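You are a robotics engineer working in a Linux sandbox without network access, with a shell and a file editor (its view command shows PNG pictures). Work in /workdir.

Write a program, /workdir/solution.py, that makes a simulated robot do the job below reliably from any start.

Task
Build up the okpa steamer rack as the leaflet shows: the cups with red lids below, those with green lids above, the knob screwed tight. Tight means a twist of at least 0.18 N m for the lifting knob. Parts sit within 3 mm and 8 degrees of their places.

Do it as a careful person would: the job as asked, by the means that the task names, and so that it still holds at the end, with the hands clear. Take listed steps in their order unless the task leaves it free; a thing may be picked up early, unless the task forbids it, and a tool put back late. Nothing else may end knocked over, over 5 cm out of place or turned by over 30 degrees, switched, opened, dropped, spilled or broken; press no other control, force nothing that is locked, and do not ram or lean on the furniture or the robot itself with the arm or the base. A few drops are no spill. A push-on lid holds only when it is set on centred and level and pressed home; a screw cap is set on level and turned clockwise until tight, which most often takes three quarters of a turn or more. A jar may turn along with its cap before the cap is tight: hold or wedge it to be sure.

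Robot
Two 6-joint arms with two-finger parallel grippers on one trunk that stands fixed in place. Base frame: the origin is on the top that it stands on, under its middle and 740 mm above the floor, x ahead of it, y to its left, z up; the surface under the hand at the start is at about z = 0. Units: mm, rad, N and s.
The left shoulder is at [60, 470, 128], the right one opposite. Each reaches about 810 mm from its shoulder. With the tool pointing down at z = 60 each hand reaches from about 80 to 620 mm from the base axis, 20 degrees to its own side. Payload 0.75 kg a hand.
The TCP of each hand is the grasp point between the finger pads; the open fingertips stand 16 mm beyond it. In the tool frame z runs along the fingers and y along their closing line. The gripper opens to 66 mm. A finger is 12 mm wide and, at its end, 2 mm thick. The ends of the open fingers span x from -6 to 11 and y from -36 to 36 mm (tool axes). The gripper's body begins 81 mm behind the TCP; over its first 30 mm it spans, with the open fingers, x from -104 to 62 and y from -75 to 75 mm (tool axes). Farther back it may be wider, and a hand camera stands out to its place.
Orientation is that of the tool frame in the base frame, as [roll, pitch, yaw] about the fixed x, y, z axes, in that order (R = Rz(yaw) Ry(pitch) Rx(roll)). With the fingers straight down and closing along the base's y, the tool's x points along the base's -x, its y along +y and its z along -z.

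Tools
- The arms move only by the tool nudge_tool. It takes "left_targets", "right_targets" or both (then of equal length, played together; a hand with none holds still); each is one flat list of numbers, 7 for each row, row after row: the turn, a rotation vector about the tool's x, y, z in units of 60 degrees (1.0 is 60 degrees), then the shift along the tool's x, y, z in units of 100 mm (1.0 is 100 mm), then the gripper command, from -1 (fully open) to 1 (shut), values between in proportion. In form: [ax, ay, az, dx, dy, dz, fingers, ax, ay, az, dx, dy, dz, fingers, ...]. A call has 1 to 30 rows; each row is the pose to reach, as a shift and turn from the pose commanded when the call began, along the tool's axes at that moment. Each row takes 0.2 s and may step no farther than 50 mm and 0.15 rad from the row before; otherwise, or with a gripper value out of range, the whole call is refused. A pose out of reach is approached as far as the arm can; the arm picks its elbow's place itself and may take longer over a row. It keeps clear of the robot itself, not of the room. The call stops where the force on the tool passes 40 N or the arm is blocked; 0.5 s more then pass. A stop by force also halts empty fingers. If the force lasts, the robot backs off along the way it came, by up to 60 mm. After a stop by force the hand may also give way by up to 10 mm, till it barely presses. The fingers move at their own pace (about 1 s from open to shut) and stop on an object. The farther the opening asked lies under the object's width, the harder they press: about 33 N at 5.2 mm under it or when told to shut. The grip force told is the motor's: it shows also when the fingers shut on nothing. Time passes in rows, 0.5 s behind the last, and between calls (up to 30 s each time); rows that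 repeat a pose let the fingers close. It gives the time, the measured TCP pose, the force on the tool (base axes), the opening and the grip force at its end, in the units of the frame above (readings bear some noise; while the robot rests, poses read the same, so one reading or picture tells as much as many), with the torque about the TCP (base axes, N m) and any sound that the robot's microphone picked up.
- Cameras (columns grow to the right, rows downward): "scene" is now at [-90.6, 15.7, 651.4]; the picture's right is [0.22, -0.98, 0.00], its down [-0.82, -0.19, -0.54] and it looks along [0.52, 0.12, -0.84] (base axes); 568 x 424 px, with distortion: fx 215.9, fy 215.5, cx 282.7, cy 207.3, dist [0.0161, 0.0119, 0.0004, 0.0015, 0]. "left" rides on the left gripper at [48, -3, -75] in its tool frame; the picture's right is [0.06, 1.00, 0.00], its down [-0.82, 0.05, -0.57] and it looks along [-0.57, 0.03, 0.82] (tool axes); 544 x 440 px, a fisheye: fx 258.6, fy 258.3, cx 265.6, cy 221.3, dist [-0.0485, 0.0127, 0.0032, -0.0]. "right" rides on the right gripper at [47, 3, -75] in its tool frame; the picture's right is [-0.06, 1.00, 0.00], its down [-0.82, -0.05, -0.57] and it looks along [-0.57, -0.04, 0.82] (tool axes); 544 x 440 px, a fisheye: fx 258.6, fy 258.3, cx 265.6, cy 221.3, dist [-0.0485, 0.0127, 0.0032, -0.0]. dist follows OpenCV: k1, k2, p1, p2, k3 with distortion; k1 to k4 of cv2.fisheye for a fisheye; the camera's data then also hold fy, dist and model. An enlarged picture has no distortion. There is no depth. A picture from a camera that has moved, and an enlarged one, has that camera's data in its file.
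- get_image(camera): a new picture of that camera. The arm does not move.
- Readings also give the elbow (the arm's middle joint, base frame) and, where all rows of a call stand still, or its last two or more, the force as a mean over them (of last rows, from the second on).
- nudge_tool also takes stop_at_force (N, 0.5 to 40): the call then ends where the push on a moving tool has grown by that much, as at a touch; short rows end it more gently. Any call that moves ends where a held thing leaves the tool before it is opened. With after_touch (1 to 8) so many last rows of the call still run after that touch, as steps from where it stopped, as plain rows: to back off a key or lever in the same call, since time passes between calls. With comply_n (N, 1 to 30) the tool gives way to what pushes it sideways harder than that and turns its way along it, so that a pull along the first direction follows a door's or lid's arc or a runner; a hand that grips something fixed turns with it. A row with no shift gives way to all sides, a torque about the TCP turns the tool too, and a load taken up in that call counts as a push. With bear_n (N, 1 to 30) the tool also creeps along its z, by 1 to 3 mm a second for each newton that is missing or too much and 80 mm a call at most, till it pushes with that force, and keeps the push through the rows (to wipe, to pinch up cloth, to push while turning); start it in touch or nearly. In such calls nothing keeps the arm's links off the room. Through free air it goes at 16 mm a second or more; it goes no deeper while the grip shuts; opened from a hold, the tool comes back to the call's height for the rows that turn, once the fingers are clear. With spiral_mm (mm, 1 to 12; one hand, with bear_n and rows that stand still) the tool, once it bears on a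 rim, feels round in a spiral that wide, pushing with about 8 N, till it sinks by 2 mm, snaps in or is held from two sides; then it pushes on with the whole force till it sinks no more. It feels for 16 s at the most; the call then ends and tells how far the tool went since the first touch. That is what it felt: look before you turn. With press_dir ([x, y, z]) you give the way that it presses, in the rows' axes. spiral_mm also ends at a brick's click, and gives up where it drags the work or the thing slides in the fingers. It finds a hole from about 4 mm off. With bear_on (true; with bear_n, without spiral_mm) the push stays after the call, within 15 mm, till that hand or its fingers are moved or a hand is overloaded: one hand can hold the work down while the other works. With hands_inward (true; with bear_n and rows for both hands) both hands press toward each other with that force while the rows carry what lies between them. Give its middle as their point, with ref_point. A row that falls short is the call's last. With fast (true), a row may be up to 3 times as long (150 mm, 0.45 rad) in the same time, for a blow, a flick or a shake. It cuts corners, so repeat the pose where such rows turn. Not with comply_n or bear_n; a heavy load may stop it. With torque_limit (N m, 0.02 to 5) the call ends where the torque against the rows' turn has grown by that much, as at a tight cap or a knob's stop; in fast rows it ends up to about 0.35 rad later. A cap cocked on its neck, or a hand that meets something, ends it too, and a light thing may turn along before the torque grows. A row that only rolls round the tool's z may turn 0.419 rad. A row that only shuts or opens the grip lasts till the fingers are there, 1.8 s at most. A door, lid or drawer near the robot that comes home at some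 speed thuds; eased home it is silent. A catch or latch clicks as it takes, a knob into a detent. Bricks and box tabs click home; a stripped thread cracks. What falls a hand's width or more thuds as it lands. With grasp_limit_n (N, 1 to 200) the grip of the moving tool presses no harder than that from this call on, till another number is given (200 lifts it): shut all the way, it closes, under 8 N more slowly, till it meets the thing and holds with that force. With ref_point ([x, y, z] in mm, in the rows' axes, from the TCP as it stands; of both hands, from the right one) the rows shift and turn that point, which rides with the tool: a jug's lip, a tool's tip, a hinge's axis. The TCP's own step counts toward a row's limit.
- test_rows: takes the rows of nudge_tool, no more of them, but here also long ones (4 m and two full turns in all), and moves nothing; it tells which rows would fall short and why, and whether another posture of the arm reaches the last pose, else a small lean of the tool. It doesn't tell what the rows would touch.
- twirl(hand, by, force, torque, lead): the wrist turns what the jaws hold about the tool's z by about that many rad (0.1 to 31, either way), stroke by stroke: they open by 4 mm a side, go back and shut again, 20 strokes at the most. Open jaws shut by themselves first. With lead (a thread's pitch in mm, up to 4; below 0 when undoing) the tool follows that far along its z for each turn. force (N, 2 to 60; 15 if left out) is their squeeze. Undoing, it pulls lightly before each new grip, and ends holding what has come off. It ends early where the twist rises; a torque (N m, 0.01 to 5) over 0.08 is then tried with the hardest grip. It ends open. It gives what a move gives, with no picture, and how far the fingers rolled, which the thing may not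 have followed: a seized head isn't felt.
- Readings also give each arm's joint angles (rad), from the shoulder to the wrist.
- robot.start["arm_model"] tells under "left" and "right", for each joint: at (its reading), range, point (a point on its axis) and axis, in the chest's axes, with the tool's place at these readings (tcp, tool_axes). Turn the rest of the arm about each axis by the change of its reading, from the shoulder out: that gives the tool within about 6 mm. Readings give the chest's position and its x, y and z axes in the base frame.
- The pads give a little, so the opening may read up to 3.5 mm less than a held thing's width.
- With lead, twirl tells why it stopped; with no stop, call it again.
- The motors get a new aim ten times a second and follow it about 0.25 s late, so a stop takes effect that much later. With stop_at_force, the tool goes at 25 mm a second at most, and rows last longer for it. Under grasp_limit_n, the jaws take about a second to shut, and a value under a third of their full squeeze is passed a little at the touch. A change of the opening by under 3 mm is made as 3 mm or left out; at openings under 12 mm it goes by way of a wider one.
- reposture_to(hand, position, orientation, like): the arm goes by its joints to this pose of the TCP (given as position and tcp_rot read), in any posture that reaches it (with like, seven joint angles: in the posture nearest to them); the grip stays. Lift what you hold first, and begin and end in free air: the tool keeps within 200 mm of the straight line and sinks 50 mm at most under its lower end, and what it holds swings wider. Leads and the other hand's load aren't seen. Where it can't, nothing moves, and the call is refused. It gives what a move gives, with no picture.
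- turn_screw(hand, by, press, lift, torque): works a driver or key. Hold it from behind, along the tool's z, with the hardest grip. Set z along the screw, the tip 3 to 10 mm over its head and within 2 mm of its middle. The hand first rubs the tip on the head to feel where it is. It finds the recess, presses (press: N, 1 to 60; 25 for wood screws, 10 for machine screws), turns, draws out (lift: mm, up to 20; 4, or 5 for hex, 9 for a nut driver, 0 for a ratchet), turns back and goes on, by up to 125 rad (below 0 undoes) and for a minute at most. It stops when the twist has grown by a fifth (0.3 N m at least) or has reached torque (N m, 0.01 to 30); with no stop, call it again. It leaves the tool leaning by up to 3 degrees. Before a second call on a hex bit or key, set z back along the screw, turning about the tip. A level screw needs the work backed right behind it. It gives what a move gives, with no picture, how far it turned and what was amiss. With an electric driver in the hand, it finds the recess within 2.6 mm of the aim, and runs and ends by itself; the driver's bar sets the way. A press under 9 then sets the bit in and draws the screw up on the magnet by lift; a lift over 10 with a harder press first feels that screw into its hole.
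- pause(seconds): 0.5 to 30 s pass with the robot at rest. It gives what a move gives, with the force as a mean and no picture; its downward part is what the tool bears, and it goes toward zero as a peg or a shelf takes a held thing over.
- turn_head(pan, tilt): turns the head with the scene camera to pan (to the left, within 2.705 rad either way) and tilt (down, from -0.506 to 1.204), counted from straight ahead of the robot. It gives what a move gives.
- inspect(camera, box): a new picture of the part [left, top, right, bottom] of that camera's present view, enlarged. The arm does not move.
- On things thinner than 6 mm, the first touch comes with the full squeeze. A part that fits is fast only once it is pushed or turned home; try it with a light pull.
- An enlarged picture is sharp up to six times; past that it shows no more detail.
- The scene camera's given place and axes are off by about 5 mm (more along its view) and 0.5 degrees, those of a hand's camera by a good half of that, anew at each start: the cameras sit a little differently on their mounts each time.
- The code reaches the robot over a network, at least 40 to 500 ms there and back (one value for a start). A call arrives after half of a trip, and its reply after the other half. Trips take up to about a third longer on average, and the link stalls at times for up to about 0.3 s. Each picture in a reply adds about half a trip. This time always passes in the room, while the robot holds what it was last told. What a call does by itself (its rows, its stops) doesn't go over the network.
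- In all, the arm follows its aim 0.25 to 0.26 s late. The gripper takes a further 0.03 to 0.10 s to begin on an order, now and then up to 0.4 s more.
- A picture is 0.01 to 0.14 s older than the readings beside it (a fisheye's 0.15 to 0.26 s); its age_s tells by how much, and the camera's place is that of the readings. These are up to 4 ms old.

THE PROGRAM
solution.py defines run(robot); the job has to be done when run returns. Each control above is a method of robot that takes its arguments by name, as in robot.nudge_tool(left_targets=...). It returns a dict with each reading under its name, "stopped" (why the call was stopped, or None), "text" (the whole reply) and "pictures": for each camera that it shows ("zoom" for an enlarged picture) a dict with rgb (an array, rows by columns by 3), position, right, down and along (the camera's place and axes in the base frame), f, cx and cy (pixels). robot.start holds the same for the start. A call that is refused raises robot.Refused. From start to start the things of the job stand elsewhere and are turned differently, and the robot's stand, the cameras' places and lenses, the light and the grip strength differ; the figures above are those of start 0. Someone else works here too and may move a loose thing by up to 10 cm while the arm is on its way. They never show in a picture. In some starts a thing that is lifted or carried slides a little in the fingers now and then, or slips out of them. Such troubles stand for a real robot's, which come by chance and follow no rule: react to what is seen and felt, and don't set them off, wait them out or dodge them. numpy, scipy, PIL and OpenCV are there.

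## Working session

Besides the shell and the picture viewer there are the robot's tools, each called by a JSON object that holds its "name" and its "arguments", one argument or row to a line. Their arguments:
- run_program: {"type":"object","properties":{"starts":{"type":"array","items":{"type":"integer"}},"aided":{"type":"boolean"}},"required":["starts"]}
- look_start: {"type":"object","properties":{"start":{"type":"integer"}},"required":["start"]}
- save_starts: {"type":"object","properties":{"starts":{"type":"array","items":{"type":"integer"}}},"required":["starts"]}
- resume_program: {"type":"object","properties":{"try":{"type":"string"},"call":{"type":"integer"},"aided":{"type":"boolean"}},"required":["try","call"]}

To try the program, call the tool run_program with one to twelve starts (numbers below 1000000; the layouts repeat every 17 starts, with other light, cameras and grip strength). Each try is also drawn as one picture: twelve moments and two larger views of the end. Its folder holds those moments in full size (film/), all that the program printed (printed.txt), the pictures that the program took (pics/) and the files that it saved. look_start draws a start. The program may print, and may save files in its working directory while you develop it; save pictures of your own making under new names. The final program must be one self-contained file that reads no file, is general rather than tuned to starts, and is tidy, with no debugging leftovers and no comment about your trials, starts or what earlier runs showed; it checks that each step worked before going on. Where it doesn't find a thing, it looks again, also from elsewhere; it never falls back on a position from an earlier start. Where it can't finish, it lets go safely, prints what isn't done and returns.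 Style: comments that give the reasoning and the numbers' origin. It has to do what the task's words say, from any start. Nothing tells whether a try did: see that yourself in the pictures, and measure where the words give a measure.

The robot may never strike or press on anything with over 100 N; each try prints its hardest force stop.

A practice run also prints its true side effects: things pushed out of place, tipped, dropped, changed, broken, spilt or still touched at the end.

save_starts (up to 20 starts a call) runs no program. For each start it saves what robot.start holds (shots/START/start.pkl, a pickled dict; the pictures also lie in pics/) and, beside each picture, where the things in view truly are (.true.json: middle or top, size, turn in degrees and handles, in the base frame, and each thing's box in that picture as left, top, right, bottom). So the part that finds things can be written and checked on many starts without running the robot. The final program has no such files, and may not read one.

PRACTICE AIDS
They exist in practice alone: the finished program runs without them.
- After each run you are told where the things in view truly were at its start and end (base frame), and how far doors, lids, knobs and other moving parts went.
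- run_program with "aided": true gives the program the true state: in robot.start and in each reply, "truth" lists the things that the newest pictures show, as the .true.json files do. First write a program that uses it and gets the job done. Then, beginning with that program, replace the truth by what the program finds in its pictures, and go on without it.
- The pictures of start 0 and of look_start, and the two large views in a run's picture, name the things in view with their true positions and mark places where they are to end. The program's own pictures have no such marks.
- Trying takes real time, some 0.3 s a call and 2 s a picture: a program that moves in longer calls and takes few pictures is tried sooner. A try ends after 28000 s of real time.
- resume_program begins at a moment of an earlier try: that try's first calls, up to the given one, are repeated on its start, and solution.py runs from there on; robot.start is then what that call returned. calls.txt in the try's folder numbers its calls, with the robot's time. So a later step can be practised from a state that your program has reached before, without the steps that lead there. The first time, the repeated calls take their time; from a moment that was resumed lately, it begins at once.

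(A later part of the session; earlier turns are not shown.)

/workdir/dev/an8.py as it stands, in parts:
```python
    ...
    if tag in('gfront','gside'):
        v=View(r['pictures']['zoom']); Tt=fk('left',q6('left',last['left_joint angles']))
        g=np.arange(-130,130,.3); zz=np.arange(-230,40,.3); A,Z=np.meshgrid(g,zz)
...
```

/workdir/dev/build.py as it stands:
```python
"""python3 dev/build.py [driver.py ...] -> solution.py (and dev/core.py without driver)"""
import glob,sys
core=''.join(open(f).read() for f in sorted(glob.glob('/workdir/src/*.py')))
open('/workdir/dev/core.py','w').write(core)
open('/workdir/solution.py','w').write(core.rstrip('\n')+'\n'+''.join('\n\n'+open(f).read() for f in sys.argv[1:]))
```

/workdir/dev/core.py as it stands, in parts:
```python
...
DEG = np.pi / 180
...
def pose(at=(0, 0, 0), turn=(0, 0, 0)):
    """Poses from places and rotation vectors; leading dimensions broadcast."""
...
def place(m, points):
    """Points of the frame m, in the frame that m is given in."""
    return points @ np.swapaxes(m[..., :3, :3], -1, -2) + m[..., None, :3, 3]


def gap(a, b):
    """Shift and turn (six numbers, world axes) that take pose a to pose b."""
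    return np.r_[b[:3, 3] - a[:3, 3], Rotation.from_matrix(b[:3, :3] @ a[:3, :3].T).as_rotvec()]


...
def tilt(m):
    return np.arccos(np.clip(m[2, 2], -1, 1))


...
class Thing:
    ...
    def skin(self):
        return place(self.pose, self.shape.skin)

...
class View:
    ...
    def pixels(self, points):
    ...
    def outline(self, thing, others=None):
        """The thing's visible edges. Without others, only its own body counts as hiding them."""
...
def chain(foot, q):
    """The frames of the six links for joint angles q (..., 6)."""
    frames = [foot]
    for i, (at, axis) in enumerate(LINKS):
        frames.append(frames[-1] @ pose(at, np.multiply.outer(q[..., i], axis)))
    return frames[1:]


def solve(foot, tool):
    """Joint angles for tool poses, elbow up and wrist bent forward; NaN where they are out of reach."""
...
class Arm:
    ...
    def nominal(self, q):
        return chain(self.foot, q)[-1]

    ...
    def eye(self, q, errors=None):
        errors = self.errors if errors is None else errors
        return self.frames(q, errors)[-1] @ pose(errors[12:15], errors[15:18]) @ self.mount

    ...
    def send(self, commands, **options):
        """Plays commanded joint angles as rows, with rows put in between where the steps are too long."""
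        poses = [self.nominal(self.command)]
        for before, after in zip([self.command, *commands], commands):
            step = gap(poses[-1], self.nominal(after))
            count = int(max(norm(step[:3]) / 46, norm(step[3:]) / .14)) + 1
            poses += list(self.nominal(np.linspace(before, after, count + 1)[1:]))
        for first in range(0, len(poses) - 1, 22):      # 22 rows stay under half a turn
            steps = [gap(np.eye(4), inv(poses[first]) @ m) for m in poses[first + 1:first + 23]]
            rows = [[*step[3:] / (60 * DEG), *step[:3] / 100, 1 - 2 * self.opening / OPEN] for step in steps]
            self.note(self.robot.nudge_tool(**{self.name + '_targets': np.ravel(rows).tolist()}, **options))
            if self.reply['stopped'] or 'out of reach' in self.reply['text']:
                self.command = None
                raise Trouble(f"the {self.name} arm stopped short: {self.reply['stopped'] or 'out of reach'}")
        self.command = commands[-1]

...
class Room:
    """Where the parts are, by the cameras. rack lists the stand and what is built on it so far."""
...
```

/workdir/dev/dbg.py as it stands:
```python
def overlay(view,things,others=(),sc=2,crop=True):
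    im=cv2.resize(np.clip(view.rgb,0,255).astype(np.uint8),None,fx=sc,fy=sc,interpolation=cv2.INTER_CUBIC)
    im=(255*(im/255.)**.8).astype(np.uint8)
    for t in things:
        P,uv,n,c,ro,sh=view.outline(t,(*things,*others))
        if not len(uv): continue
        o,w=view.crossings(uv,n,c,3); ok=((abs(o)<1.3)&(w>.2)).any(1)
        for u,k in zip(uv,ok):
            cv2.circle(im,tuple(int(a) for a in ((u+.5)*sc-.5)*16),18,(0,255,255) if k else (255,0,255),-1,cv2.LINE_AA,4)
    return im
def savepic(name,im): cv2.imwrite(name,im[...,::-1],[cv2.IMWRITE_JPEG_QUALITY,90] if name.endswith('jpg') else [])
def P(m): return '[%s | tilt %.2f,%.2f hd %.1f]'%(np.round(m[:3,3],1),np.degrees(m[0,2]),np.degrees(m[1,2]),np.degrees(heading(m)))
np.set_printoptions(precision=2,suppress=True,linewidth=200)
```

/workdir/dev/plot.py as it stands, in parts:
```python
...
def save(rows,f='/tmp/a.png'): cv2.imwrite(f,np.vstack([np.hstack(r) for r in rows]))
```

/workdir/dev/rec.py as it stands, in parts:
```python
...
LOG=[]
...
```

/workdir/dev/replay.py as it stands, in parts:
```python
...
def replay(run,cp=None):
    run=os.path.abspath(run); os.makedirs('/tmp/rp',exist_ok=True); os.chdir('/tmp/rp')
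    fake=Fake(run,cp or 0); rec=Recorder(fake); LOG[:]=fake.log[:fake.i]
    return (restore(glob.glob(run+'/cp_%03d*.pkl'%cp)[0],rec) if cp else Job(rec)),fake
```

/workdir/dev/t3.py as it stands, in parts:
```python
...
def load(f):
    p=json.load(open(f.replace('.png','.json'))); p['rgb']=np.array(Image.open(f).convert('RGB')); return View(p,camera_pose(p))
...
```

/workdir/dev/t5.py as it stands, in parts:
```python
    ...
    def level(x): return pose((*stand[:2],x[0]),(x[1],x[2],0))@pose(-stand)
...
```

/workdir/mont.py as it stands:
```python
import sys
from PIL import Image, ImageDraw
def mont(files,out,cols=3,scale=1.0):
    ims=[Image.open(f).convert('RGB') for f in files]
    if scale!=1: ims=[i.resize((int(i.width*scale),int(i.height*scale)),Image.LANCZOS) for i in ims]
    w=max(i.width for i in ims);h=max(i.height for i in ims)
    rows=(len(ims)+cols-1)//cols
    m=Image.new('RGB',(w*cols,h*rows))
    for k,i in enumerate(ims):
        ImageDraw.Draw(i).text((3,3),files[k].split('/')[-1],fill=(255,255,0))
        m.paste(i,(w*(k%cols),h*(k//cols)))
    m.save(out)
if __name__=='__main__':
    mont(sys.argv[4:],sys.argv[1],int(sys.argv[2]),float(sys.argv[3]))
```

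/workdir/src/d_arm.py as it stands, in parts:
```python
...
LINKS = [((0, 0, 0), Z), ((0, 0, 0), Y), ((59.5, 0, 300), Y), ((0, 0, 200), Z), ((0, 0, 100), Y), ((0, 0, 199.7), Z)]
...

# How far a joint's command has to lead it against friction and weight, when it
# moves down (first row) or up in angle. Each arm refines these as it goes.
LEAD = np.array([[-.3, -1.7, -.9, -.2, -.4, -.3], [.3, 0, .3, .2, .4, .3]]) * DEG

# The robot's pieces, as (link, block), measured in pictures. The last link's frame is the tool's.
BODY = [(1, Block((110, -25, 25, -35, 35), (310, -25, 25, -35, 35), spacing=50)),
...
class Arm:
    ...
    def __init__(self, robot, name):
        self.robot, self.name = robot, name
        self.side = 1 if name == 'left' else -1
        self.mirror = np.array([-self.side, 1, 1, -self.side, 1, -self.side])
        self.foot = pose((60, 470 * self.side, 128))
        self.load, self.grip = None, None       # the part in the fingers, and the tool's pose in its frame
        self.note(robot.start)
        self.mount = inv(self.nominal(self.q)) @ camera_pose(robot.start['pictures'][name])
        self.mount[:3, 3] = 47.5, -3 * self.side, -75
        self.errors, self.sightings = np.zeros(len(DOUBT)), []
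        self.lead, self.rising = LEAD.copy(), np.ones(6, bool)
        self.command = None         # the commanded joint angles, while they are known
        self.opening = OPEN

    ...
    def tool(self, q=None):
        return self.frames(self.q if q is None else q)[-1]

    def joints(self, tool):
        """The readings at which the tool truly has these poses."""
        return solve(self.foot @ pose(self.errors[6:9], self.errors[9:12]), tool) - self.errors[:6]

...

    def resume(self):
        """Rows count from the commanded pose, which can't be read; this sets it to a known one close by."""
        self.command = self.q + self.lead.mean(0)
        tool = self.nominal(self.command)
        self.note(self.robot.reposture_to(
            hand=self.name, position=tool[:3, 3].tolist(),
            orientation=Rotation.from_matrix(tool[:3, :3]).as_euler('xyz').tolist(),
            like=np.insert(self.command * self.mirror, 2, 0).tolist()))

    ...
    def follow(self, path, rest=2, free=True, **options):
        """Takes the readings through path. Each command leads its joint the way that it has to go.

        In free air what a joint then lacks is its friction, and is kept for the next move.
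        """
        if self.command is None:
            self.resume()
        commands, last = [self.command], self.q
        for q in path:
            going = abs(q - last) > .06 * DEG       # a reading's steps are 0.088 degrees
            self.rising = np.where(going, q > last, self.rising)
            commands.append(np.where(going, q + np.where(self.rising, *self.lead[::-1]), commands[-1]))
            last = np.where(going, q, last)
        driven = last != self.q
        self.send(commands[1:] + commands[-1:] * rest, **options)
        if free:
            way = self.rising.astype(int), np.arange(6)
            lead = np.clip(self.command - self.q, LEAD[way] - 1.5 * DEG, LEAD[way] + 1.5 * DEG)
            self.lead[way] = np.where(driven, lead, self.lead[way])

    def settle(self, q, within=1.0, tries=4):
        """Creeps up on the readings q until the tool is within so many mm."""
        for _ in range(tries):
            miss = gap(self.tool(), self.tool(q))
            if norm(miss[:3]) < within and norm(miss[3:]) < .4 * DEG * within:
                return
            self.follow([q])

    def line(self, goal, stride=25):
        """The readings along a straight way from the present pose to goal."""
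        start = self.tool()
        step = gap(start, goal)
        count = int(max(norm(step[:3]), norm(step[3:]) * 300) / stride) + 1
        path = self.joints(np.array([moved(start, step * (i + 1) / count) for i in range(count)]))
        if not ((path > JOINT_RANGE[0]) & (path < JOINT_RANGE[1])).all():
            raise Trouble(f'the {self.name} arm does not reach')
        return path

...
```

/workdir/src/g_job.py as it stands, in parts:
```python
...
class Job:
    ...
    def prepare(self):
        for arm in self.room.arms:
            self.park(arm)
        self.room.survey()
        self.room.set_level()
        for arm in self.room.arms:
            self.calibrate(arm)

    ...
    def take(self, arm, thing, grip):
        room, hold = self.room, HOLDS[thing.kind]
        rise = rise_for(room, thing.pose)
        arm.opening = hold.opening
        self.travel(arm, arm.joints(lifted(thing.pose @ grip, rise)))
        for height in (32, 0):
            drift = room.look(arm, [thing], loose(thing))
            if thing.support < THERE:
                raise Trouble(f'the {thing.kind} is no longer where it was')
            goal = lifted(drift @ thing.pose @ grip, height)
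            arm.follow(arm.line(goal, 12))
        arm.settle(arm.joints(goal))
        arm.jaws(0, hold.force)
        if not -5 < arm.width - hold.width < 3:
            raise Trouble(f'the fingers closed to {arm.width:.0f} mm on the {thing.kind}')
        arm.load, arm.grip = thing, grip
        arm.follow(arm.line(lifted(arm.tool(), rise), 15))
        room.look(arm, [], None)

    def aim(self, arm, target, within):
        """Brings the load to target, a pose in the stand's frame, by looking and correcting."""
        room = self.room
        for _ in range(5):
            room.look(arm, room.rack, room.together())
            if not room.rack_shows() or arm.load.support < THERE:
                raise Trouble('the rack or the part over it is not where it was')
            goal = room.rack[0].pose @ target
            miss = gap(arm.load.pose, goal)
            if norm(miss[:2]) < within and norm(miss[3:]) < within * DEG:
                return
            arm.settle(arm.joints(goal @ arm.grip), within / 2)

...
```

{"name": "run_program", "arguments": {
  "starts": [46],
  "aided": true
}}

```text
start 46: the program ran to its end; ended at 192 s after 145 calls; force stops 0; side effects: none; picture: runs/009_start46/film.png
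truly, at the start (base frame, mm): steamer stand middle [271.0, 97.0, 80.0], turned 176.0 degrees; steamer tier middle [396.0, 396.0, 24.0], turned 93.0 degrees; red okpa cup middle [204.0, 465.0, 35.0], turned 103.0 degrees; red okpa cup middle [20.0, -296.0, 26.0], turned 34.0 degrees; red okpa cup middle [66.0, 237.0, 26.0], turned 124.0 degrees; red okpa cup middle [444.0, -90.0, 25.0], turned -176.0 degrees; steamer tier middle [485.0, -333.0, 24.0], turned 95.0 degrees; green okpa cup middle [261.0, -362.0, 35.0], turned 149.0 degrees; green okpa cup middle [238.0, 379.0, 35.0], turned 130.0 degrees; green okpa cup middle [258.0, -261.0, 35.0], turned -175.0 degrees; green okpa cup middle [482.0, -22.0, 26.0], turned -22.0 degrees; spacer sleeve middle [325.0, 266.0, 29.0], turned 6.0 degrees; lifting knob middle [499.0, 116.0, 14.0], turned 27.0 degrees; yellow t-shirt middle [300.0, 644.0, 35.0], its own corners (two of the hem, then the upper outer ends) [[295.0, 563.0, 2.0], [277.0, 639.0, 1.0], [398.0, 661.0, 1.0], [227.0, 583.0, 3.0]], the middle of its top edge [352.0, 736.0, 2.0], 17% lying open; left cup board middle [360.0, 365.0, 5.0], turned -90.0 degrees; right cup board middle [355.0, -281.0, 5.0], turned -91.0 degrees
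truly, at the end (base frame, mm): steamer stand middle [271.0, 96.0, 80.0], turned 176.0 degrees; steamer tier middle [396.0, 396.0, 24.0], turned 93.0 degrees; red okpa cup middle [204.0, 465.0, 35.0], turned 103.0 degrees; red okpa cup middle [228.0, 57.0, 43.0], turned -47.0 degrees; red okpa cup middle [66.0, 237.0, 26.0], turned 124.0 degrees; red okpa cup middle [444.0, -90.0, 25.0], turned -176.0 degrees; steamer tier middle [271.0, 96.0, 60.0], turned 177.0 degrees; green okpa cup middle [261.0, -362.0, 35.0], turned 149.0 degrees; green okpa cup middle [238.0, 379.0, 35.0], turned 130.0 degrees; green okpa cup middle [258.0, -261.0, 35.0], turned -175.0 degrees; green okpa cup middle [482.0, -22.0, 26.0], turned -22.0 degrees; spacer sleeve middle [325.0, 266.0, 29.0], turned 6.0 degrees; lifting knob middle [499.0, 116.0, 14.0], turned 27.0 degrees; left cup board middle [360.0, 365.0, 5.0], turned -90.0 degrees; yellow t-shirt middle [300.0, 644.0, 35.0], its own corners (two of the hem, then the upper outer ends) [[295.0, 563.0, 2.0], [277.0, 639.0, 1.0], [398.0, 661.0, 1.0], [227.0, 583.0, 3.0]], the middle of its top edge [352.0, 736.0, 2.0], 17% lying open; right cup board middle [355.0, -281.0, 5.0], turned -91.0 degrees
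miss [ 1.8 -0.2  4.6] [ 0.4 -0.2 -0.2] F [0.8, -1.1, -4.6] w 45.9 0.1
[114] look r drift [ 0.9 -0.4  1.1] [-0.1  0.1  0. ] | stand 0.96 by [ 0.2 -0.   0. ] [-0.  -0.  -0.6]
[116] look r drift [0.9 0.9 0.3] [-0.3 -0.1  0.3] | tier 0.94 by [-1.7 -0.7  2.4] [-0.3  0.  -0.1]
[116] done tier [[-1.9 -0.8 46.4] | tilt 0.02,0.25 hd 90.5]
[117] move l 2 z 259.2 miss [ 0.4  0.  -0.8] [ 0.1 -0.   0.3] F [6.4, 1.0, 3.5] w 66.0 0.0
[119] move r 29 z 133.7 miss [ 1.1 -1.5 -2.2] [-0.  -0.9 -0. ] F [-0.4, 0.5, 2.9] w 66.0 0.1
[121] look r drift [-1.5  0.8  1.3] [-0.1 -0.1  0. ] | red cup 0.99 by [-0.1  0.2  0.4] [-0.   0.1 -0. ]
[122] move r 5 z 81.1 miss [ 1.5  2.1 -0.9] [ 0.1 -0.3 -0.1] F [0.3, -0.1, 3.5] w 66.0 0.1
[124] look r drift [-2.2 -0.2  0.8] [-0.1 -0.7 -0. ] | red cup 0.94 by [ 0.1 -0.3 -0.8] [ 0.2 -0.   0. ]
[125] move r 3 z 50.4 miss [-0.4  1.1  0.6] [ 0.  -0.1 -0.3] F [0.7, 1.7, 3.7] w 66.0 0.0
[126] move r 1 z 49.1 miss [ 0.7 -2.  -0.7] [-0.1 -0.2  0.6] F [-0.8, -1.1, 1.8] w 66.0 0.1
[127] move r 1 z 49.1 miss [-0.2 -0.3 -0.7] [-0.1  0.  -0. ] F [-3.0, -4.4, 1.6] w 66.0 0.0
[128] move r 1 z 48.8 miss [ 0.5  1.1 -0.3] [-0.   0.1 -0.2] F [-1.5, -4.6, 2.0] w 55.4 11.4
[129] move r 6 z 136.5 miss [-0.4 -1.6  2.7] [ 1.2 -0.9 -0.1] F [0.0, -0.4, -4.8] w 55.4 12.2
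[131] look r drift [-1.4  0.2  1.3] [-0.1 -0.3 -0. ] | load 0.93 by [-2.9 -0.7  1.2] [-0.2  0.9  0.2]
[132] move r 12 z 147.2 miss [-0.2 -0.4 -4.7] [-0.6 -0.2  0.4] F [-4.3, -6.6, -1.2] w 55.4 11.2
[134] look r drift [ 0.3 -0.7 -0.1] [0.1 0.3 0.4] | stand 0.73 by [ 0.6  0.4 -1.1] [ 0.2 -0.1  0.2] | load 0.92 by [2.2 1.  0.3] [-0.6  0.3  0.1]
[135] move r 4 z 106.5 miss [-0.6 -1.2 -0.6] [-0.2  0.2 -0.2] F [0.7, 0.7, 2.5] w 55.4 11.4
[137] look r drift [-0.6  0.5  0.8] [-0.2 -0.4 -0.1] | stand 0.79 by [-0.1 -0.1  0. ] [-0.   0.1  0. ] | load 0.90 by [-1.5  0.1 -1.1] [ 0.6 -0.9 -0.6]
[138] move r 11 z 76.2 miss [0.6 0.2 0.9] [ 0.3 -0.1 -0.1] F [0.5, 1.0, 2.1] w 55.4 11.9
[139] move r 2 z 66.3 miss [ 1.1 -0.2  1.5] [ 0.4 -0.  -0.1] F [1.3, 1.9, 2.0] w 55.4 11.2
[140] move r 1 z 66.6 miss [0.  0.2 0.2] [ 0.1  0.1 -0.1] F [0.0, 0.4, 2.4] w 65.3 0.1
[141] move r 6 z 139.6 miss [ -1.2  -0.  -12. ] [-1.   0.8  0.4] F [-1.3, -0.3, -4.3] w 65.3 0.0
[143] look r drift [0.3 0.5 1. ] [-0.4  0.6  0.1] | stand 0.81 by [0.3 0.3 0.7] [ 0.2 -0.5  0.1]
[145] look r drift [-1.   0.   0.2] [ 0.  -0.2 -0. ] | red cup 0.91 by [ 1.3  0.6 -0.4] [ 1.  -1.4 -0. ]
[145] done red cup [[-41.9 -42.3  19.1] | tilt -0.84,-0.55 hd 60.4]
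```

```bash
cd /workdir && head -42 runs/009_start46/printed.txt | cut -c1-190; ls runs/009_start46/*.jpg | tr '\n' ' '
```

```text
[61] tier 0.95 tier 1.00 stand 1.00 red cup 0.00 red cup 0.00 red cup 0.00 red cup 0.84 green cup 0.00 green cup 0.00 green cup 0.00 green cup 0.00 knob 0.99 sleeve 0.93 [7, 7]
[61] stand [[272.8 101.   -2.1] | tilt -0.02,-0.08 hd -4.4]
[62] move l 2 z 260.7 miss [ 0.3 -0.2  0.7] [-0.2  0.  -0.3] F [-2.3, 0.6, -2.1] w 66.0 0.0
[63] move r 13 z 109.1 miss [ 0.7  3.8 -5.9] [0.4 0.5 0.5] F [-5.9, -5.3, 0.0] w 45.9 0.0
[65] look r drift [-0.4 -1.   0.2] [-0.2 -0.2 -0.1] | tier 0.92 by [-0.1  0.   0.1] [0.1 0.  0.1]
[66] move r 4 z 63.4 miss [-0.3 -1.   1.4] [-0.   0.1 -0. ] F [1.1, 1.4, 3.3] w 45.9 0.0
[68] look r drift [-0.6 -0.7  0. ] [ 0.  -0.   0.1] | tier 0.94 by [ 0.1 -0.  -0. ] [ 0. -0. -0.]
[69] move r 3 z 28.5 miss [-1.4 -0.6 -1.5] [-0.2  0.2 -0.1] F [0.5, -0.3, 2.6] w 45.9 0.1
[70] move r 1 z 30.0 miss [-0.5 -0.6 -0.1] [-0.2 -0.2 -0. ] F [-0.4, 0.4, -3.4] w 45.9 0.1
[71] move r 1 z 30.0 miss [0. 0. 0.] [ 0.1 -0.2 -0.2] F [-1.0, -1.6, -0.6] w 23.1 29.9
[72] move r 6 z 107.3 miss [ 0.4  1.7 -7.6] [0.1 0.6 0. ] F [-0.2, -0.2, -6.0] w 23.1 29.6
[74] look r drift [-0.9 -0.7  1.1] [-0.   0.1  0.3] | load 0.87 by [-0.4 -0.8 -1.5] [-0.2  0.7 -0.6]
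[75] move r 15 z 195.0 miss [-0.  -0.1 -4.2] [-0.5 -0.  -0.1] F [-1.2, -11.1, -3.1] w 23.1 29.8
[77] look r drift [ 1.4 -0.1  0.2] [ 0.1 -0.2  0.1] | stand 0.89 by [0.1 0.2 0.6] [-0.  -0.1  0.9] | load 0.92 by [-0.1  0.5  1.5] [ 0.2 -0.6  0.4]
[78] move r 1 z 179.1 miss [-1.4  0.3 -5.5] [-0.7  0.1 -0.1] F [2.1, 13.6, -0.4] w 23.1 30.4
[80] look r drift [ 1.5 -0.3 -0.5] [ 0.1 -0.1  0.2] | stand 0.84 by [ 0.  -0.1  0.2] [ 0.1 -0.  -0.1] | load 0.94 by [ 0.5 -0.2  0.4] [-0.1  0.  -0. ]
[81] move r 1 z 187.8 miss [-0.2  0.9  2.5] [ 0.4 -0.  -0. ] F [-0.3, 0.7, -5.2] w 23.1 29.6
[82] move r 1 z 188.9 miss [0.4 0.3 3.6] [ 0.6  0.1 -0.1] F [1.5, 11.9, -0.4] w 23.1 30.2
[83] move r 1 z 184.4 miss [ 1.4 -2.3 -1. ] [-0.4 -0.1 -0.4] F [0.6, -0.5, 0.5] w 23.1 30.1
[84] move r 1 z 185.0 miss [-0.8  0.4 -0.3] [-0.1  0.   0.3] F [-0.9, -4.7, -1.3] w 23.1 30.2
[86] look r drift [ 1.2 -0.3 -0.5] [ 0.  -0.1  0.3] | stand 0.85 by [-0.1  0.1  0.1] [ 0.   0.  -0.4] | load 0.95 by [ 0.2  0.1 -0.2] [ 0.1 -0.1 -0. ]
[87] move r 1 z 185.0 miss [-1.1  0.3 -0.4] [-0.1  0.1  0.4] F [-1.8, -12.7, -3.7] w 23.1 29.7
[88] move r 1 z 185.7 miss [-0.9  0.3  0.2] [0.1 0.2 0.1] F [-0.2, -10.3, -3.4] w 23.1 29.8
[89] move r 1 z 185.9 miss [-0.1  0.3  0.5] [ 0.5  0.1 -0.3] F [-0.2, -7.6, -2.2] w 23.1 29.9
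[90] move r 1 z 184.3 miss [-0.5 -0.7 -1.1] [-0.5  0.1  0.1] F [-0.2, -7.4, -2.5] w 23.1 30.4
[92] look r drift [ 1.6 -0.4 -0.3] [-0.1 -0.1  0.2] | stand 0.84 by [ 0.1 -0.   0.3] [ 0.  -0.1  0.8] | load 0.94 by [-0.4 -0.3  0.2] [0.1 0.1 0. ]
[93] move r 1 z 187.3 miss [0.8 0.2 1.8] [ 0.1  0.1 -0.1] F [0.8, 12.0, -0.6] w 23.1 30.1
[94] move r 1 z 185.4 miss [ 0.6 -0.9 -0.1] [ 0.  -0.1  0.2] F [1.6, 8.3, -2.9] w 23.1 29.6
[95] move r 1 z 185.5 miss [-0.6  0.7 -0. ] [-0. -0. -0.] F [-0.3, -11.7, -3.1] w 23.1 30.0
[96] move r 1 z 187.5 miss [-0.6  0.9  2. ] [ 0.3 -0.  -0.1] F [1.6, 12.4, 0.0] w 23.1 30.5
[98] look r drift [ 1.6 -0.3 -0.5] [ 0.1 -0.2  0.3] | stand 0.85 by [-0.1 -0.2  0. ] [-0.1  0.  -0. ] | load 0.95 by [0.2 0.  0. ] [-0.1 -0.1  0. ]
[99] move r 1 z 187.4 miss [ 2.  -0.3  1.7] [ 0.4 -0.1 -0.1] F [-1.1, -3.9, -0.9] w 23.1 30.4
[100] move r 1 z 184.0 miss [ 2.  -1.2 -1.7] [-0.2  0.  -0.3] F [0.0, -9.4, -4.5] w 23.1 30.3
[101] move r 1 z 188.7 miss [-1.2  0.2  3. ] [0.3 0.  0.2] F [0.0, 6.3, -3.7] w 23.1 29.5
[102] move r 1 z 189.2 miss [-0.1  0.7  3.5] [0.7 0.  0.1] F [-0.5, -2.4, -0.6] w 23.1 30.1
[104] look r drift [ 0.7 -0.2 -0.8] [ 0.1 -0.2  0.2] | stand 0.85 by [-0.1 -0.   0. ] [ 0.   0.1 -0.1] | load 0.92 by [ 0.7  0.5 -0.3] [ 0.1 -0.1  0. ]
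[105] move r 1 z 185.5 miss [-0.4 -0.4 -0.5] [-0.3 -0.2  0.2] F [-1.3, -6.2, -2.9] w 23.1 29.7
[106] move r 1 z 182.8 miss [-0.5 -0.6 -3.2] [-0.6 -0.   0.1] F [-1.8, -8.3, -1.1] w 23.1 30.0
[107] move r 1 z 185.7 miss [-0.5  1.4 -0.3] [0.1 0.  0.1] F [-0.2, 0.3, -5.1] w 23.1 30.0
[108] move r 1 z 186.6 miss [-0.8  0.3  0.5] [ 0.1  0.1 -0. ] F [2.0, 12.8, -2.2] w 23.1 30.0
[109] move r 11 z 150.8 miss [-0.9  0.  -5.2] [-0.6  0.4 -0.1] F [-0.3, -1.0, 0.2] w 23.1 30.9
[110] move r 15 z 66.4 miss [-0.5 -0.3  1.8] [-0.  -0.3  0.2] F [-2.1, 0.9, 6.4] w 23.1 29.9
runs/009_start46/look_065.jpg runs/009_start46/look_068.jpg runs/009_start46/look_074.jpg runs/009_start46/look_077.jpg runs/009_start46/look_080.jpg runs/009_start46/look_086.jpg runs/009_start46/look_092.jpg runs/009_start46/look_098.jpg runs/009_start46/look_104.jpg runs/009_start46/look_114.jpg runs/009_start46/look_116.jpg runs/009_start46/look_121.jpg runs/009_start46/look_124.jpg runs/009_start46/look_131.jpg runs/009_start46/look_134.jpg runs/009_start46/look_137.jpg runs/009_start46/look_143.jpg runs/009_start46/look_145.jpg 
```

```bash
cd /workdir && python3 mont.py pics/m.jpg 1 1 runs/009_start46/look_{068,104,137}.jpg
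```

```text
(no output)
```

View /workdir/pics/m.jpg

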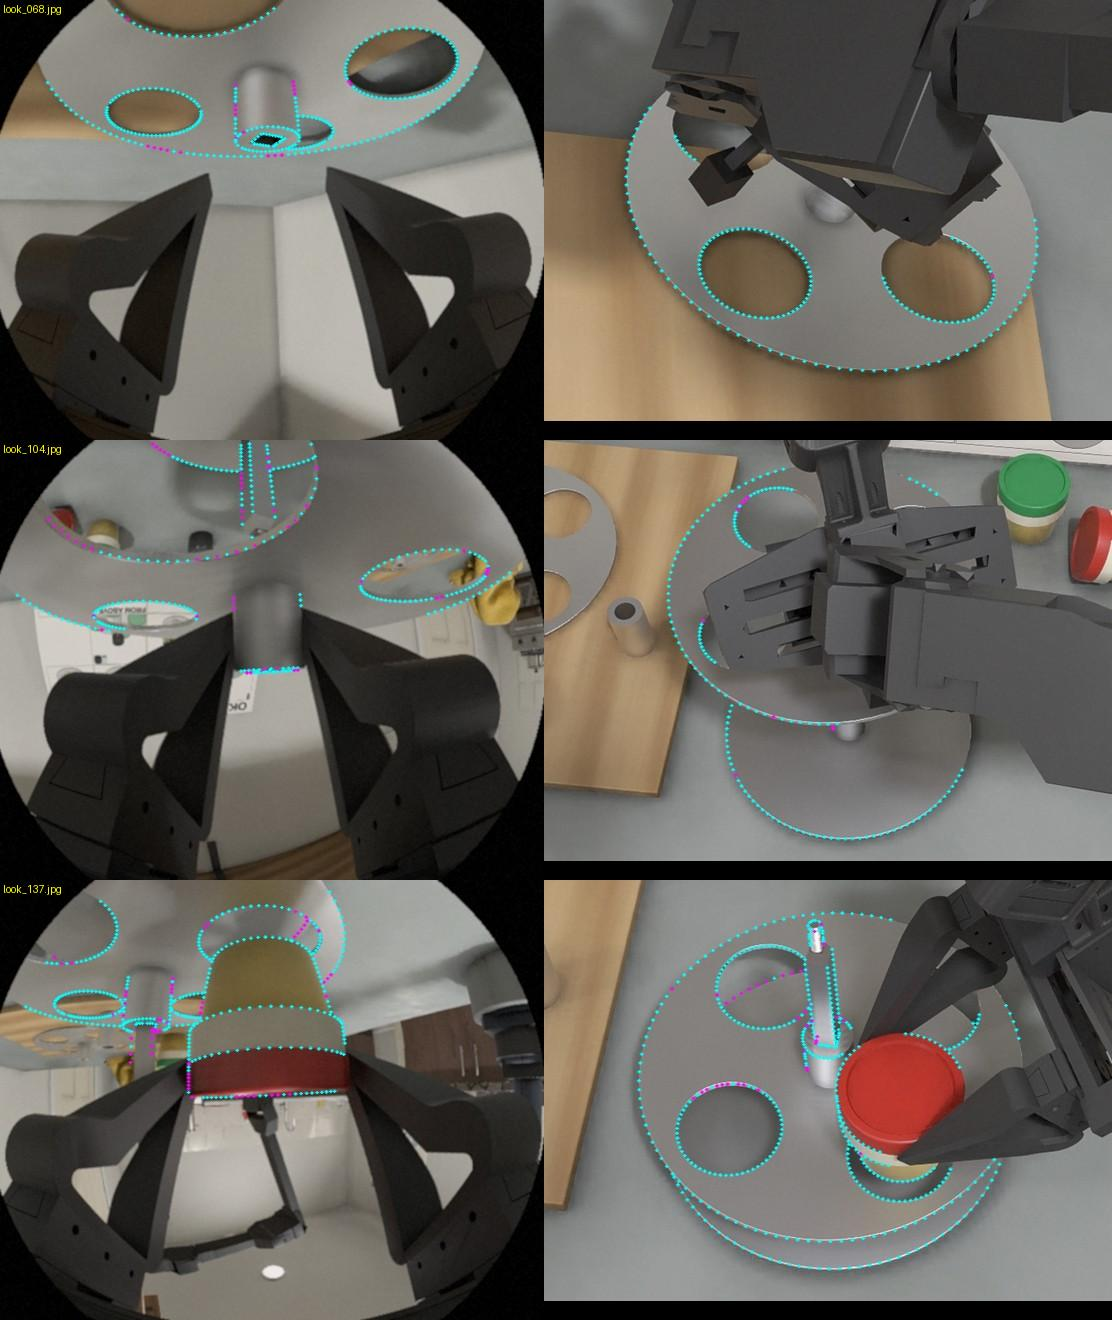

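```bash
cd /workdir && cat > dev/t15.py <<'E'
from replay import *
L=pickle.load(open('runs/009_start46/log.pkl','rb'))
pickle.dump(pickle.load(open('runs/009_start46/start.pkl','rb')),open('/tmp/s.pkl','wb'))
job,fake=replay('/workdir/runs/009_start46',61)
import core
VERBOSE=0
a=job.room.arms[0]; cmd=a.nominal(a.command); q0=a.q; c0=a.command
for i in range(61,113):
    n,kw,r=L[i]
    if n=='nudge_tool' and 'left_targets' in kw:
        row=np.array(kw['left_targets']).reshape(-1,7)[-1]; cmd=cmd@pose(row[3:6]*100,row[:3]*60*DEG)
        c=solve(a.foot,cmd); q=np.delete(r['left_joint angles'],2)*a.mirror
        print(i+1,'dc',((c-c0)/DEG).round(2),'dq',((q-q0)/DEG).round(2),'lead',((c-q)/DEG).round(2)); c0,q0=c,q
print(q0/DEG)
E
python3 dev/t15.py | sed 's/  */ /g'
```

```text
62 dc [-0.38 0.28 -0.32 0.09 0.16 -0.38] dq [-0.11 0.34 -0.52 0. 0.29 -0.34] lead [-0.15 0.13 -0.91 0.03 0.37 -0.25]
[ -0.92 -18.28 102.39 0.92 93.68 0.97]
```

```bash
cd /workdir && sed -i "s/arms\[0\]/arms[1]/; s/left_/right_/g; s/range(61,113)/range(61,142)/; s/'dc',((c-c0)\/DEG).round(2),//; s/round(2)/round(1)/g" dev/t15.py && python3 dev/t15.py | sed 's/  */ /g'
```

```text
63 dq [ 39. 37.7 -3.3 -52.3 -22.2 114.9] lead [ 0. -0.6 -0.7 -0.4 0.3 0.1]
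66 dq [-0.2 4.3 3.2 -2.2 -4.4 6.6] lead [-0. -0.3 0.2 -0.5 0.2 0.4]
69 dq [ 0.1 4.3 0.9 -1.8 -2.4 4.8] lead [-0. -0.4 -0.1 -0.5 0.1 0.2]
70 dq [ 0. -0.1 0. -0.3 0. 0.2] lead [-0. -1.7 -0.9 -0.2 0.1 -0. ]
71 dq [0. 0. 0. 0. 0. 0.3] lead [-0. -1.7 -0.9 -0.2 0.1 -0.3]
72 dq [ 0. -8.2 -4. 4.1 7.1 -11.1] lead [-0. -2.6 -0.8 -0.4 0.3 -0.2]
75 dq [ 43.6 9.5 -33.2 5.2 -13.2 -43.3] lead [-0. -0.8 -0.9 -0.3 -0.1 -0.3]
78 dq [ 0. -0.1 2.9 -0.2 -2.4 0.9] lead [-0.2 -3.2 -0. -0.4 -0.5 0.1]
81 dq [-0.1 -0.6 -0.4 0. -0.1 0.1] lead [-0.2 -3.2 -0.5 -0.4 -0.5 0. ]
82 dq [-0.1 -0.2 0.2 0.1 -0.2 0.1] lead [-0.1 -2.9 0.1 -0.6 -0.3 -0.1]
83 dq [ 0. 0.2 0.3 -0.3 0.6 -0.1] lead [ 0. -0.8 -0.1 -0.3 -0.1 -0.3]
84 dq [ 0.1 0. -0.1 0.3 -0.6 -0.3] lead [-0. -0.8 -0.6 -0.4 -0.4 -0. ]
87 dq [ 0. 0.1 -0.3 0.2 0.3 0. ] lead [-0. -0.7 -0.8 -0.6 0.1 0.5]
88 dq [ 0. 0. -0.1 0. 0.1 0.3] lead [-0. -0.6 -0.8 -0.6 0.2 0.6]
89 dq [ 0. 0.1 0. -0.4 0. 0.8] lead [-0. -0.6 -0.8 -0.4 0.3 -0.1]
90 dq [ 0. 0.1 -0.1 0.4 0.5 -1.2] lead [-0. -0.7 -0.7 -0.7 -0. 0.2]
93 dq [-0.2 -0.5 0.5 -0.1 -1.1 -0.1] lead [-0.2 -3.2 0.4 -0.7 -0.6 0.2]
94 dq [ 0. -0.3 0.9 -0.4 -0.6 0.3] lead [ 0.1 -2.9 -0.1 -0.5 -0.2 0.1]
95 dq [ 0.2 0.4 -0.7 0.2 0.5 -0.1] lead [-0. -0.7 -0.5 -0.7 -0.2 0.2]
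96 dq [ 0. -0.2 0. -0.1 -0.1 0.2] lead [-0.2 -3.2 0.1 -0.6 -0.3 0. ]
99 dq [-0.3 0. 0. 0.1 0. -0.2] lead [-0. -0.5 -0.7 -0.5 0.2 -0.1]
100 dq [ 0. 0.3 -0.1 0.2 0.4 -0.3] lead [ 0.2 -0.6 -0.8 -0.5 0.1 -0.1]
101 dq [ 0.3 -0.4 -0.1 0.1 -0.1 -0.1] lead [ 0.1 -2.9 -0.8 -0.6 -0.2 0. ]
102 dq [-0.1 0. 0. -0.1 -0.3 0.3] lead [-0. -0.3 -0.8 -0.5 0.1 -0.1]
105 dq [-0.1 0.3 0. 0.2 0.4 -0.7] lead [-0.1 -0.3 -0.9 -0.4 0. 0.2]
106 dq [0. 0.2 0. 0.1 0.1 0. ] lead [-0.1 -0.5 -1.1 -0.4 -0.1 0.2]
107 dq [ 0. 0. -0.4 0. -0.2 0.3] lead [-0.1 -3.1 -0.9 -0.4 -0.2 0.1]
108 dq [ 0. -0.2 0.2 0.1 0.1 0. ] lead [-0.1 -3. 0.2 -0.5 0. 0.1]
109 dq [ 0. 1.7 3.7 -2.2 -3.1 4.2] lead [-0.1 -0.8 0.4 -1. -0.4 0.4]
110 dq [ 0.1 5.7 7.5 -9.9 -8.2 14.5] lead [-0.1 -0. -0. -0.2 -0.3 0.1]
111 dq [0. 0.3 0. 0. 0. 0. ] lead [-0.1 -0.3 -0. -0.2 -0.3 0.1]
112 dq [ -0.2 -8.2 -13.5 12.6 13.2 -21. ] lead [ 0. -2.9 -0.5 -0.3 -0.2 0.2]
118 dq [ -14.1 -34.7 54.9 62.3 28.1 -166.1] lead [-0.2 -1.6 0.5 0.6 0.4 -0.3]
119 dq [ -4.3 -4.4 16.6 18.5 8.3 -48.5] lead [-0.1 0.1 -0.1 0.4 0.4 -0.1]
122 dq [-0.4 9.4 3.4 0.2 -9.9 -7.8] lead [-0. -0.2 0.3 0.5 0.1 -0.2]
125 dq [-0.2 6.3 1.6 1. -5.8 -5. ] lead [-0.1 -0.1 0.3 0.2 0.1 -0.4]
126 dq [-0.1 0.2 0.1 -0.8 0. -0.4] lead [-0.1 -0.1 0.2 0. 0.1 -0.3]
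127 dq [ 0. 0.1 0. 0.6 -0.1 0.1] lead [-0.1 -0.2 -0.5 0.2 0.2 0.2]
128 dq [-0.1 0.2 -0.2 0.1 0. 0. ] lead [ 0. -0.4 -0.4 0.1 0.2 0.2]
129 dq [ -0.1 -16.6 -4.8 -0.4 16.2 11.7] lead [ 0.1 -1.1 -0.9 0.3 0.6 0.1]
132 dq [ -4.6 32.4 -46. 27.6 -43.7 52.2] lead [-0.1 -0.5 -0.8 0.8 -0.1 0.2]
135 dq [ 0. 3.2 4. 6.6 -3.7 -9.1] lead [-0.1 -0.3 -0.1 0.8 0. -0.4]
138 dq [ 0. 3.5 0.3 2.2 -1. -3.9] lead [-0.1 -0.2 -0.2 0.4 0.2 -0. ]
139 dq [-0.1 1.1 0.4 1.4 -0.3 -2. ] lead [-0. -0.2 -0.2 0.4 0. 0.1]
140 dq [0. 0. 0. 0.1 0. 0. ] lead [-0. -0.2 -0.2 0.2 0. 0.1]
141 dq [ 0. -6.5 -5.1 -9.9 5.2 15.4] lead [-0. -2.5 -0.8 -0.1 0.3 0.4]
[ 56.89 24.18 89.5 63.88 53.8 -91.1 ]
```

```bash
cd /workdir && cat > dev/t16.py <<'E'
from core import *
import pickle,glob
np.set_printoptions(precision=2,suppress=True,linewidth=200)
foot=pose((60,470,128))
def lev(q,back):
    f=lambda q:place(chain(foot,q)[-1],np.array([0,0,-back]))[...,0,2]
    return np.array([(f(q+1e-4*e)-f(q))/1e-4 for e in np.eye(6)])
R=[]
for k,f in enumerate(sorted(glob.glob('runs/00[67]*/data.pkl'))):
    D=pickle.load(open(f,'rb')); last=dict(zip(('left','right'),D['park']))
    for n,q,cmd,q1,q2,r in D['looks']:
        R.append((2*k+(n=='right'),np.sign(q1-last[n])*(abs(q1-last[n])>1*DEG),(cmd-q1)/DEG,lev(q1,120)/100)); last[n]=q1
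A,S,L,T=map(np.array,zip(*R))
for j in range(6):
    for s in(-1,1):
        m=S[:,j]==s; X_=np.c_[np.ones(m.sum()),T[m,j]]; c=np.linalg.lstsq(X_,L[m,j],rcond=None)[0]; res=L[m,j]-X_@c
        per=np.array([res[A[m]==a].mean() for a in range(14)])
        print(j,s,m.sum(),'T',T[m,j].min().round(1),T[m,j].max().round(1),'c',c,'sd0 %.2f sd %.2f within %.2f'%(L[m,j].std(),res.std(),(res-per[A[m]]).std()),per.round(1))
E
python3 dev/t16.py | sed 's/  */ /g'
```

```text
0 -1 70 T -0.0 0.0 c [-1.19e-01 -9.44e+09] sd0 0.21 sd 0.21 within 0.18 [-0. -0. -0. 0.2 0.1 0.2 -0.1 -0.1 0.1 -0.2 -0.1 0.1 -0. -0.1]
0 1 70 T -0.0 0.0 c [ 1.62e-01 -7.47e+08] sd0 0.15 sd 0.15 within 0.12 [-0. -0.1 0.1 -0.1 0. 0.1 -0. -0. 0.1 0.1 0.1 -0.1 -0.2 0.1]
1 -1 70 T -3.9 -2.0 c [-0.1 0.47] sd0 0.39 sd 0.17 within 0.15 [ 0. -0. -0. -0.1 0.1 0.1 -0. 0. 0. 0.1 -0. -0. -0.1 -0.1]
1 1 70 T -4.4 -3.0 c [0.35 0.12] sd0 0.19 sd 0.17 within 0.15 [-0. -0.1 -0.1 -0.2 0.1 0.1 0.1 -0.1 0. -0. -0. 0.1 0. 0.1]
2 -1 42 T -3.1 -2.9 c [0.09 0.29] sd0 0.25 sd 0.25 within 0.22 [-0.1 0.2 0.1 0. -0.2 -0.1 0.1 -0.1 0. -0.2 0. 0.1 0.1 -0.2]
2 1 78 T -3.4 -2.8 c [0.43 0.13] sd0 0.21 sd 0.21 within 0.18 [ 0. -0. 0.1 0.1 -0.2 -0.1 -0.1 0.1 -0.1 0.1 -0.1 0.2 0. 0.1]/workdir/dev/t16.py:17: RuntimeWarning: Mean of empty slice.
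  per=np.array([res[A[m]==a].mean() for a in range(14)])
numpy/_core/_methods.py:144: RuntimeWarning: invalid value encountered in scalar divide
  ret = ret.dtype.type(ret / rcount)
Traceback (most recent call last):
  File "/workdir/dev/t16.py", line 18, in <module>
    print(j,s,m.sum(),'T',T[m,j].min().round(1),T[m,j].max().round(1),'c',c,'sd0 %.2f sd %.2f within %.2f'%(L[m,j].std(),res.std(),(res-per[A[m]]).std()),per.round(1))
                          ~~~~~~~~~~^^
ValueError: zero-size array to reduction operation minimum which has no identity
```

```bash
cd /workdir && cat > dev/t17.py <<'E'
from core import *
import pickle,glob,sys
np.set_printoptions(precision=2,suppress=True,linewidth=200)
def lev(q,back):
    f=lambda q:place(chain(np.eye(4),q)[-1],np.array([0,0,-back]))[...,0,2]
    return np.array([(f(q+1e-4*e)-f(q))/1e-4 for e in np.eye(6)])
R=[]
for f in sys.argv[1:]:
    L=pickle.load(open(f+'/log.pkl','rb'))
    for name,side in(('left',1),('right',-1)):
        foot=pose((60,470*side,128)); mirror=np.array([-side,1,1,-side,1,-side]); cmd=None; q0=None
        for n,kw,r in L:
            if name+'_joint angles' not in r: continue
            q=np.delete(r[name+'_joint angles'],2)*mirror
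            if n=='reposture_to' and kw['hand']==name:
                cmd=pose(kw['position']); cmd[:3,:3]=Rotation.from_euler('xyz',kw['orientation']).as_matrix()
            elif n=='nudge_tool' and name+'_targets' in kw and cmd is not None:
                rows=np.array(kw[name+'_targets']).reshape(-1,7); M=cmd@pose(rows[:,3:6]*100,rows[:,:3]*60*DEG); C=solve(foot,np.vstack([cmd[None],M])); cmd=M[-1]
                if r['stopped']: cmd=None; continue
                d=C[-1]-C[max(-len(C),-8)]; w=r[name+'_grip_width']; held=r[name+'_grip_force']>5
                if np.allclose(rows[-1],rows[-2 if len(rows)>1 else -1]) and len(rows)>4 and abs(np.array(r[name+'_ft_force'])).max()<15:
                    R.append((np.sign(d)*(abs(q-q0)>1*DEG)*(abs(d)>.5*DEG),(C[-1]-q)/DEG,lev(q,120)/100,lev(q,0)/100*(held and 20<w<25),lev(q,0)/100*(held and w>50)))
            elif n not in('pause','nudge_tool','reposture_to'): cmd=None
            q0=q
S,L,T,U,V=map(np.array,zip(*R))
for j in range(6):
    m=S[:,j]!=0; s=S[m,j]; t=T[m,j]
    X_=np.c_[t,s,s*abs(t),U[m,j],V[m,j],1+0*t]
    r=least_squares(lambda c:np.r_[X_@c-L[m,j],.2*c],np.zeros(6),loss='soft_l1',f_scale=.2)
    print(j,m.sum(),'T',t.min().round(1),t.max().round(1),'g,f,mu,tier,cup,1',r.x,'sd %.2f'%r.fun[:-6].std())
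E
python3 dev/t17.py runs/008_start46 runs/009_start46
```

```text
0 40 T -0.0 0.0 g,f,mu,tier,cup,1 [ 0.    0.17  0.    0.    0.   -0.01] sd 0.15
1 49 T -5.4 -2.0 g,f,mu,tier,cup,1 [ 0.27  0.26  0.17  0.07  0.02 -0.05] sd 0.18
2 46 T -3.5 -1.1 g,f,mu,tier,cup,1 [ 0.04  0.63 -0.07  0.    0.02 -0.21] sd 0.17
3 19 T -0.5 0.5 g,f,mu,tier,cup,1 [ 0.54 -0.01  0.38  0.13  0.25 -0.05] sd 0.15
4 53 T -0.5 0.6 g,f,mu,tier,cup,1 [ 0.59  0.22 -0.22  0.01  0.18 -0.02] sd 0.16
5 50 T -0.0 0.0 g,f,mu,tier,cup,1 [ 0.    0.2   0.    0.    0.   -0.01] sd 0.24
```

```bash
cd /workdir && python3 - <<'E'
p='src/d_arm.py'; s=open(p).read()
old=s[s.index("# How far a joint's command has to lead"):s.index("# The robot's pieces")]
new='''# How far each joint's command has to lead it, as fitted to the readings: against the arm's weight
# and the friction that this adds (both per mm of the hand's lever), and against plain friction.
SAG = np.array([0, .28, .13, .6, .6, 0]) * DEG / 100
DRAG = np.array([0, .17, .07, 0, 0, 0]) * DEG / 100
FRICTION = np.array([.15, .24, .25, .15, .17, .2]) * DEG

'''
s=s.replace(old,new)
s=s.replace("        self.lead, self.rising = LEAD.copy(), np.ones(6, bool)\n","        self.extra = np.zeros((2, 6))       # what the leads have lacked of late, going down and up in angle\n        self.rising = np.ones(6, bool)\n")
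s=s.replace("    def resume(self):",'''    def leads(self, q):
        """By how much the commands must lead the joints at q, to move them down (first row) or up in angle."""
        frames = chain(self.foot, q)
        hand = place(frames[-1], -120 * Z)[0]
        lever = np.array([np.cross(m[:3, :3] @ axis, hand - m[:3, 3])[2] for m, (_, axis) in zip(frames, LINKS)])
        return SAG * lever + np.outer((-1, 1), FRICTION + DRAG * abs(lever)) + self.extra

    def resume(self):''')
s=s.replace("self.q + self.lead.mean(0)","self.q + self.leads(self.q).mean(0)").replace("*self.lead[::-1]","*self.leads(q)[::-1]")
old=s[s.index("            lead = np.clip(self.command - self.q"):s.index("    def line(self")]
new='''            self.extra[way] = np.clip(self.extra[way] + driven * (last - self.q), -.6 * DEG, .6 * DEG)

    def trim(self, goal, within):
        """Brings the tool within so many mm of the plumb line through goal.

        A joint stops some 0.2 degrees off its aim. At the shoulder that is 2 mm of the
        tool, at the wrist a third of it; so the wrist does the most, at the cost of a slight tilt.
        """
        ease = np.array([.1, .02, .08, 1, 1, 1]) * DEG
        weigh = 1 / np.array([.3, .3, 3, .7 * DEG, .7 * DEG, DEG])
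        for _ in range(4):
            miss = gap(self.tool(), goal)
            if norm(miss[:2]) < within and abs(miss[5]) < 2 * DEG * within:
                return
            slopes = weigh[:, None] * np.array([gap(self.tool(), self.tool(self.q + step)) for step in np.diag(ease)]).T
            self.follow([self.q + ease * np.linalg.solve(slopes.T @ slopes + np.eye(6), slopes.T @ (weigh * miss))])

'''
s=s.replace(old,new)
open(p,'w').write(s)
p='src/g_job.py'; s=open(p).read()
s=s.replace("arm.settle(arm.joints(goal))","arm.trim(goal, 1.5)").replace("arm.settle(arm.joints(goal @ arm.grip), within / 2)","arm.trim(goal @ arm.grip, within / 2)").replace("norm(miss[3:]) < within * DEG","abs(miss[5]) < 2 * DEG * within")
open(p,'w').write(s)
E
python3 dev/build.py; cat > dev/t18.py <<'E'
from replay import *
job,fake=replay('/workdir/runs/009_start46')
VERBOSE=0
V=[]; _z=Room.zoom; _h=Room.hand_view
def z(s,p): v=_z(s,p); V.append(('z',len(LOG),v)); return v
def h(s,a): v=_h(s,a); V.append(('h',len(LOG),v)); return v
Room.zoom=z; Room.hand_view=h
job.prepare()
room=job.room; st=room.rack[0]
for k,i,v in V:
    if k=='z': v.pose=room.level@v.pose
print(P(st.pose),[ (t.kind[:2],round(t.skin[:,2].min(),1)) for t in room.things])
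cand=[(k,i,v) for k,i,v in V if k=='z' and v.outline(st,[]).shown>.9]
k,i,v=max(cand,key=lambda c:c[2].focal[0]); print(i,v.focal)
im=overlay(v,[st],room.things,3); raw=cv2.resize(v.rgb,None,fx=3,fy=3,interpolation=cv2.INTER_CUBIC)
uv=v.pixels(st.skin)*3; a=np.maximum(uv.min(0).astype(int)-20,0); b=uv.max(0).astype(int)+20
savepic('/workdir/pics/m.jpg',np.hstack([raw[a[1]:b[1],a[0]:b[0]],im[a[1]:b[1],a[0]:b[0]]])[::1,::1])
E
python3 dev/t18.py; python3 -c "
from PIL import Image; i=Image.open('/workdir/pics/m.jpg'); print(i.size); i.resize((1700,int(1700*i.height/i.width))).save('/workdir/pics/m.jpg',quality=92)"
```

```text
[[272.8 101.   -2.1] | tilt -0.02,-0.08 hd -4.4] [('ti', np.float64(8.0)), ('ti', np.float64(8.6)), ('st', np.float64(-2.2)), ('re', np.float64(0.9)), ('re', np.float64(9.7)), ('re', np.float64(1.3)), ('re', np.float64(-1.5)), ('gr', np.float64(10.0)), ('gr', np.float64(0.9)), ('gr', np.float64(9.2)), ('gr', np.float64(9.5)), ('kn', np.float64(0.9)), ('sl', np.float64(6.8))]
15 [1450.8 1450.8]
(2214, 1123)
```

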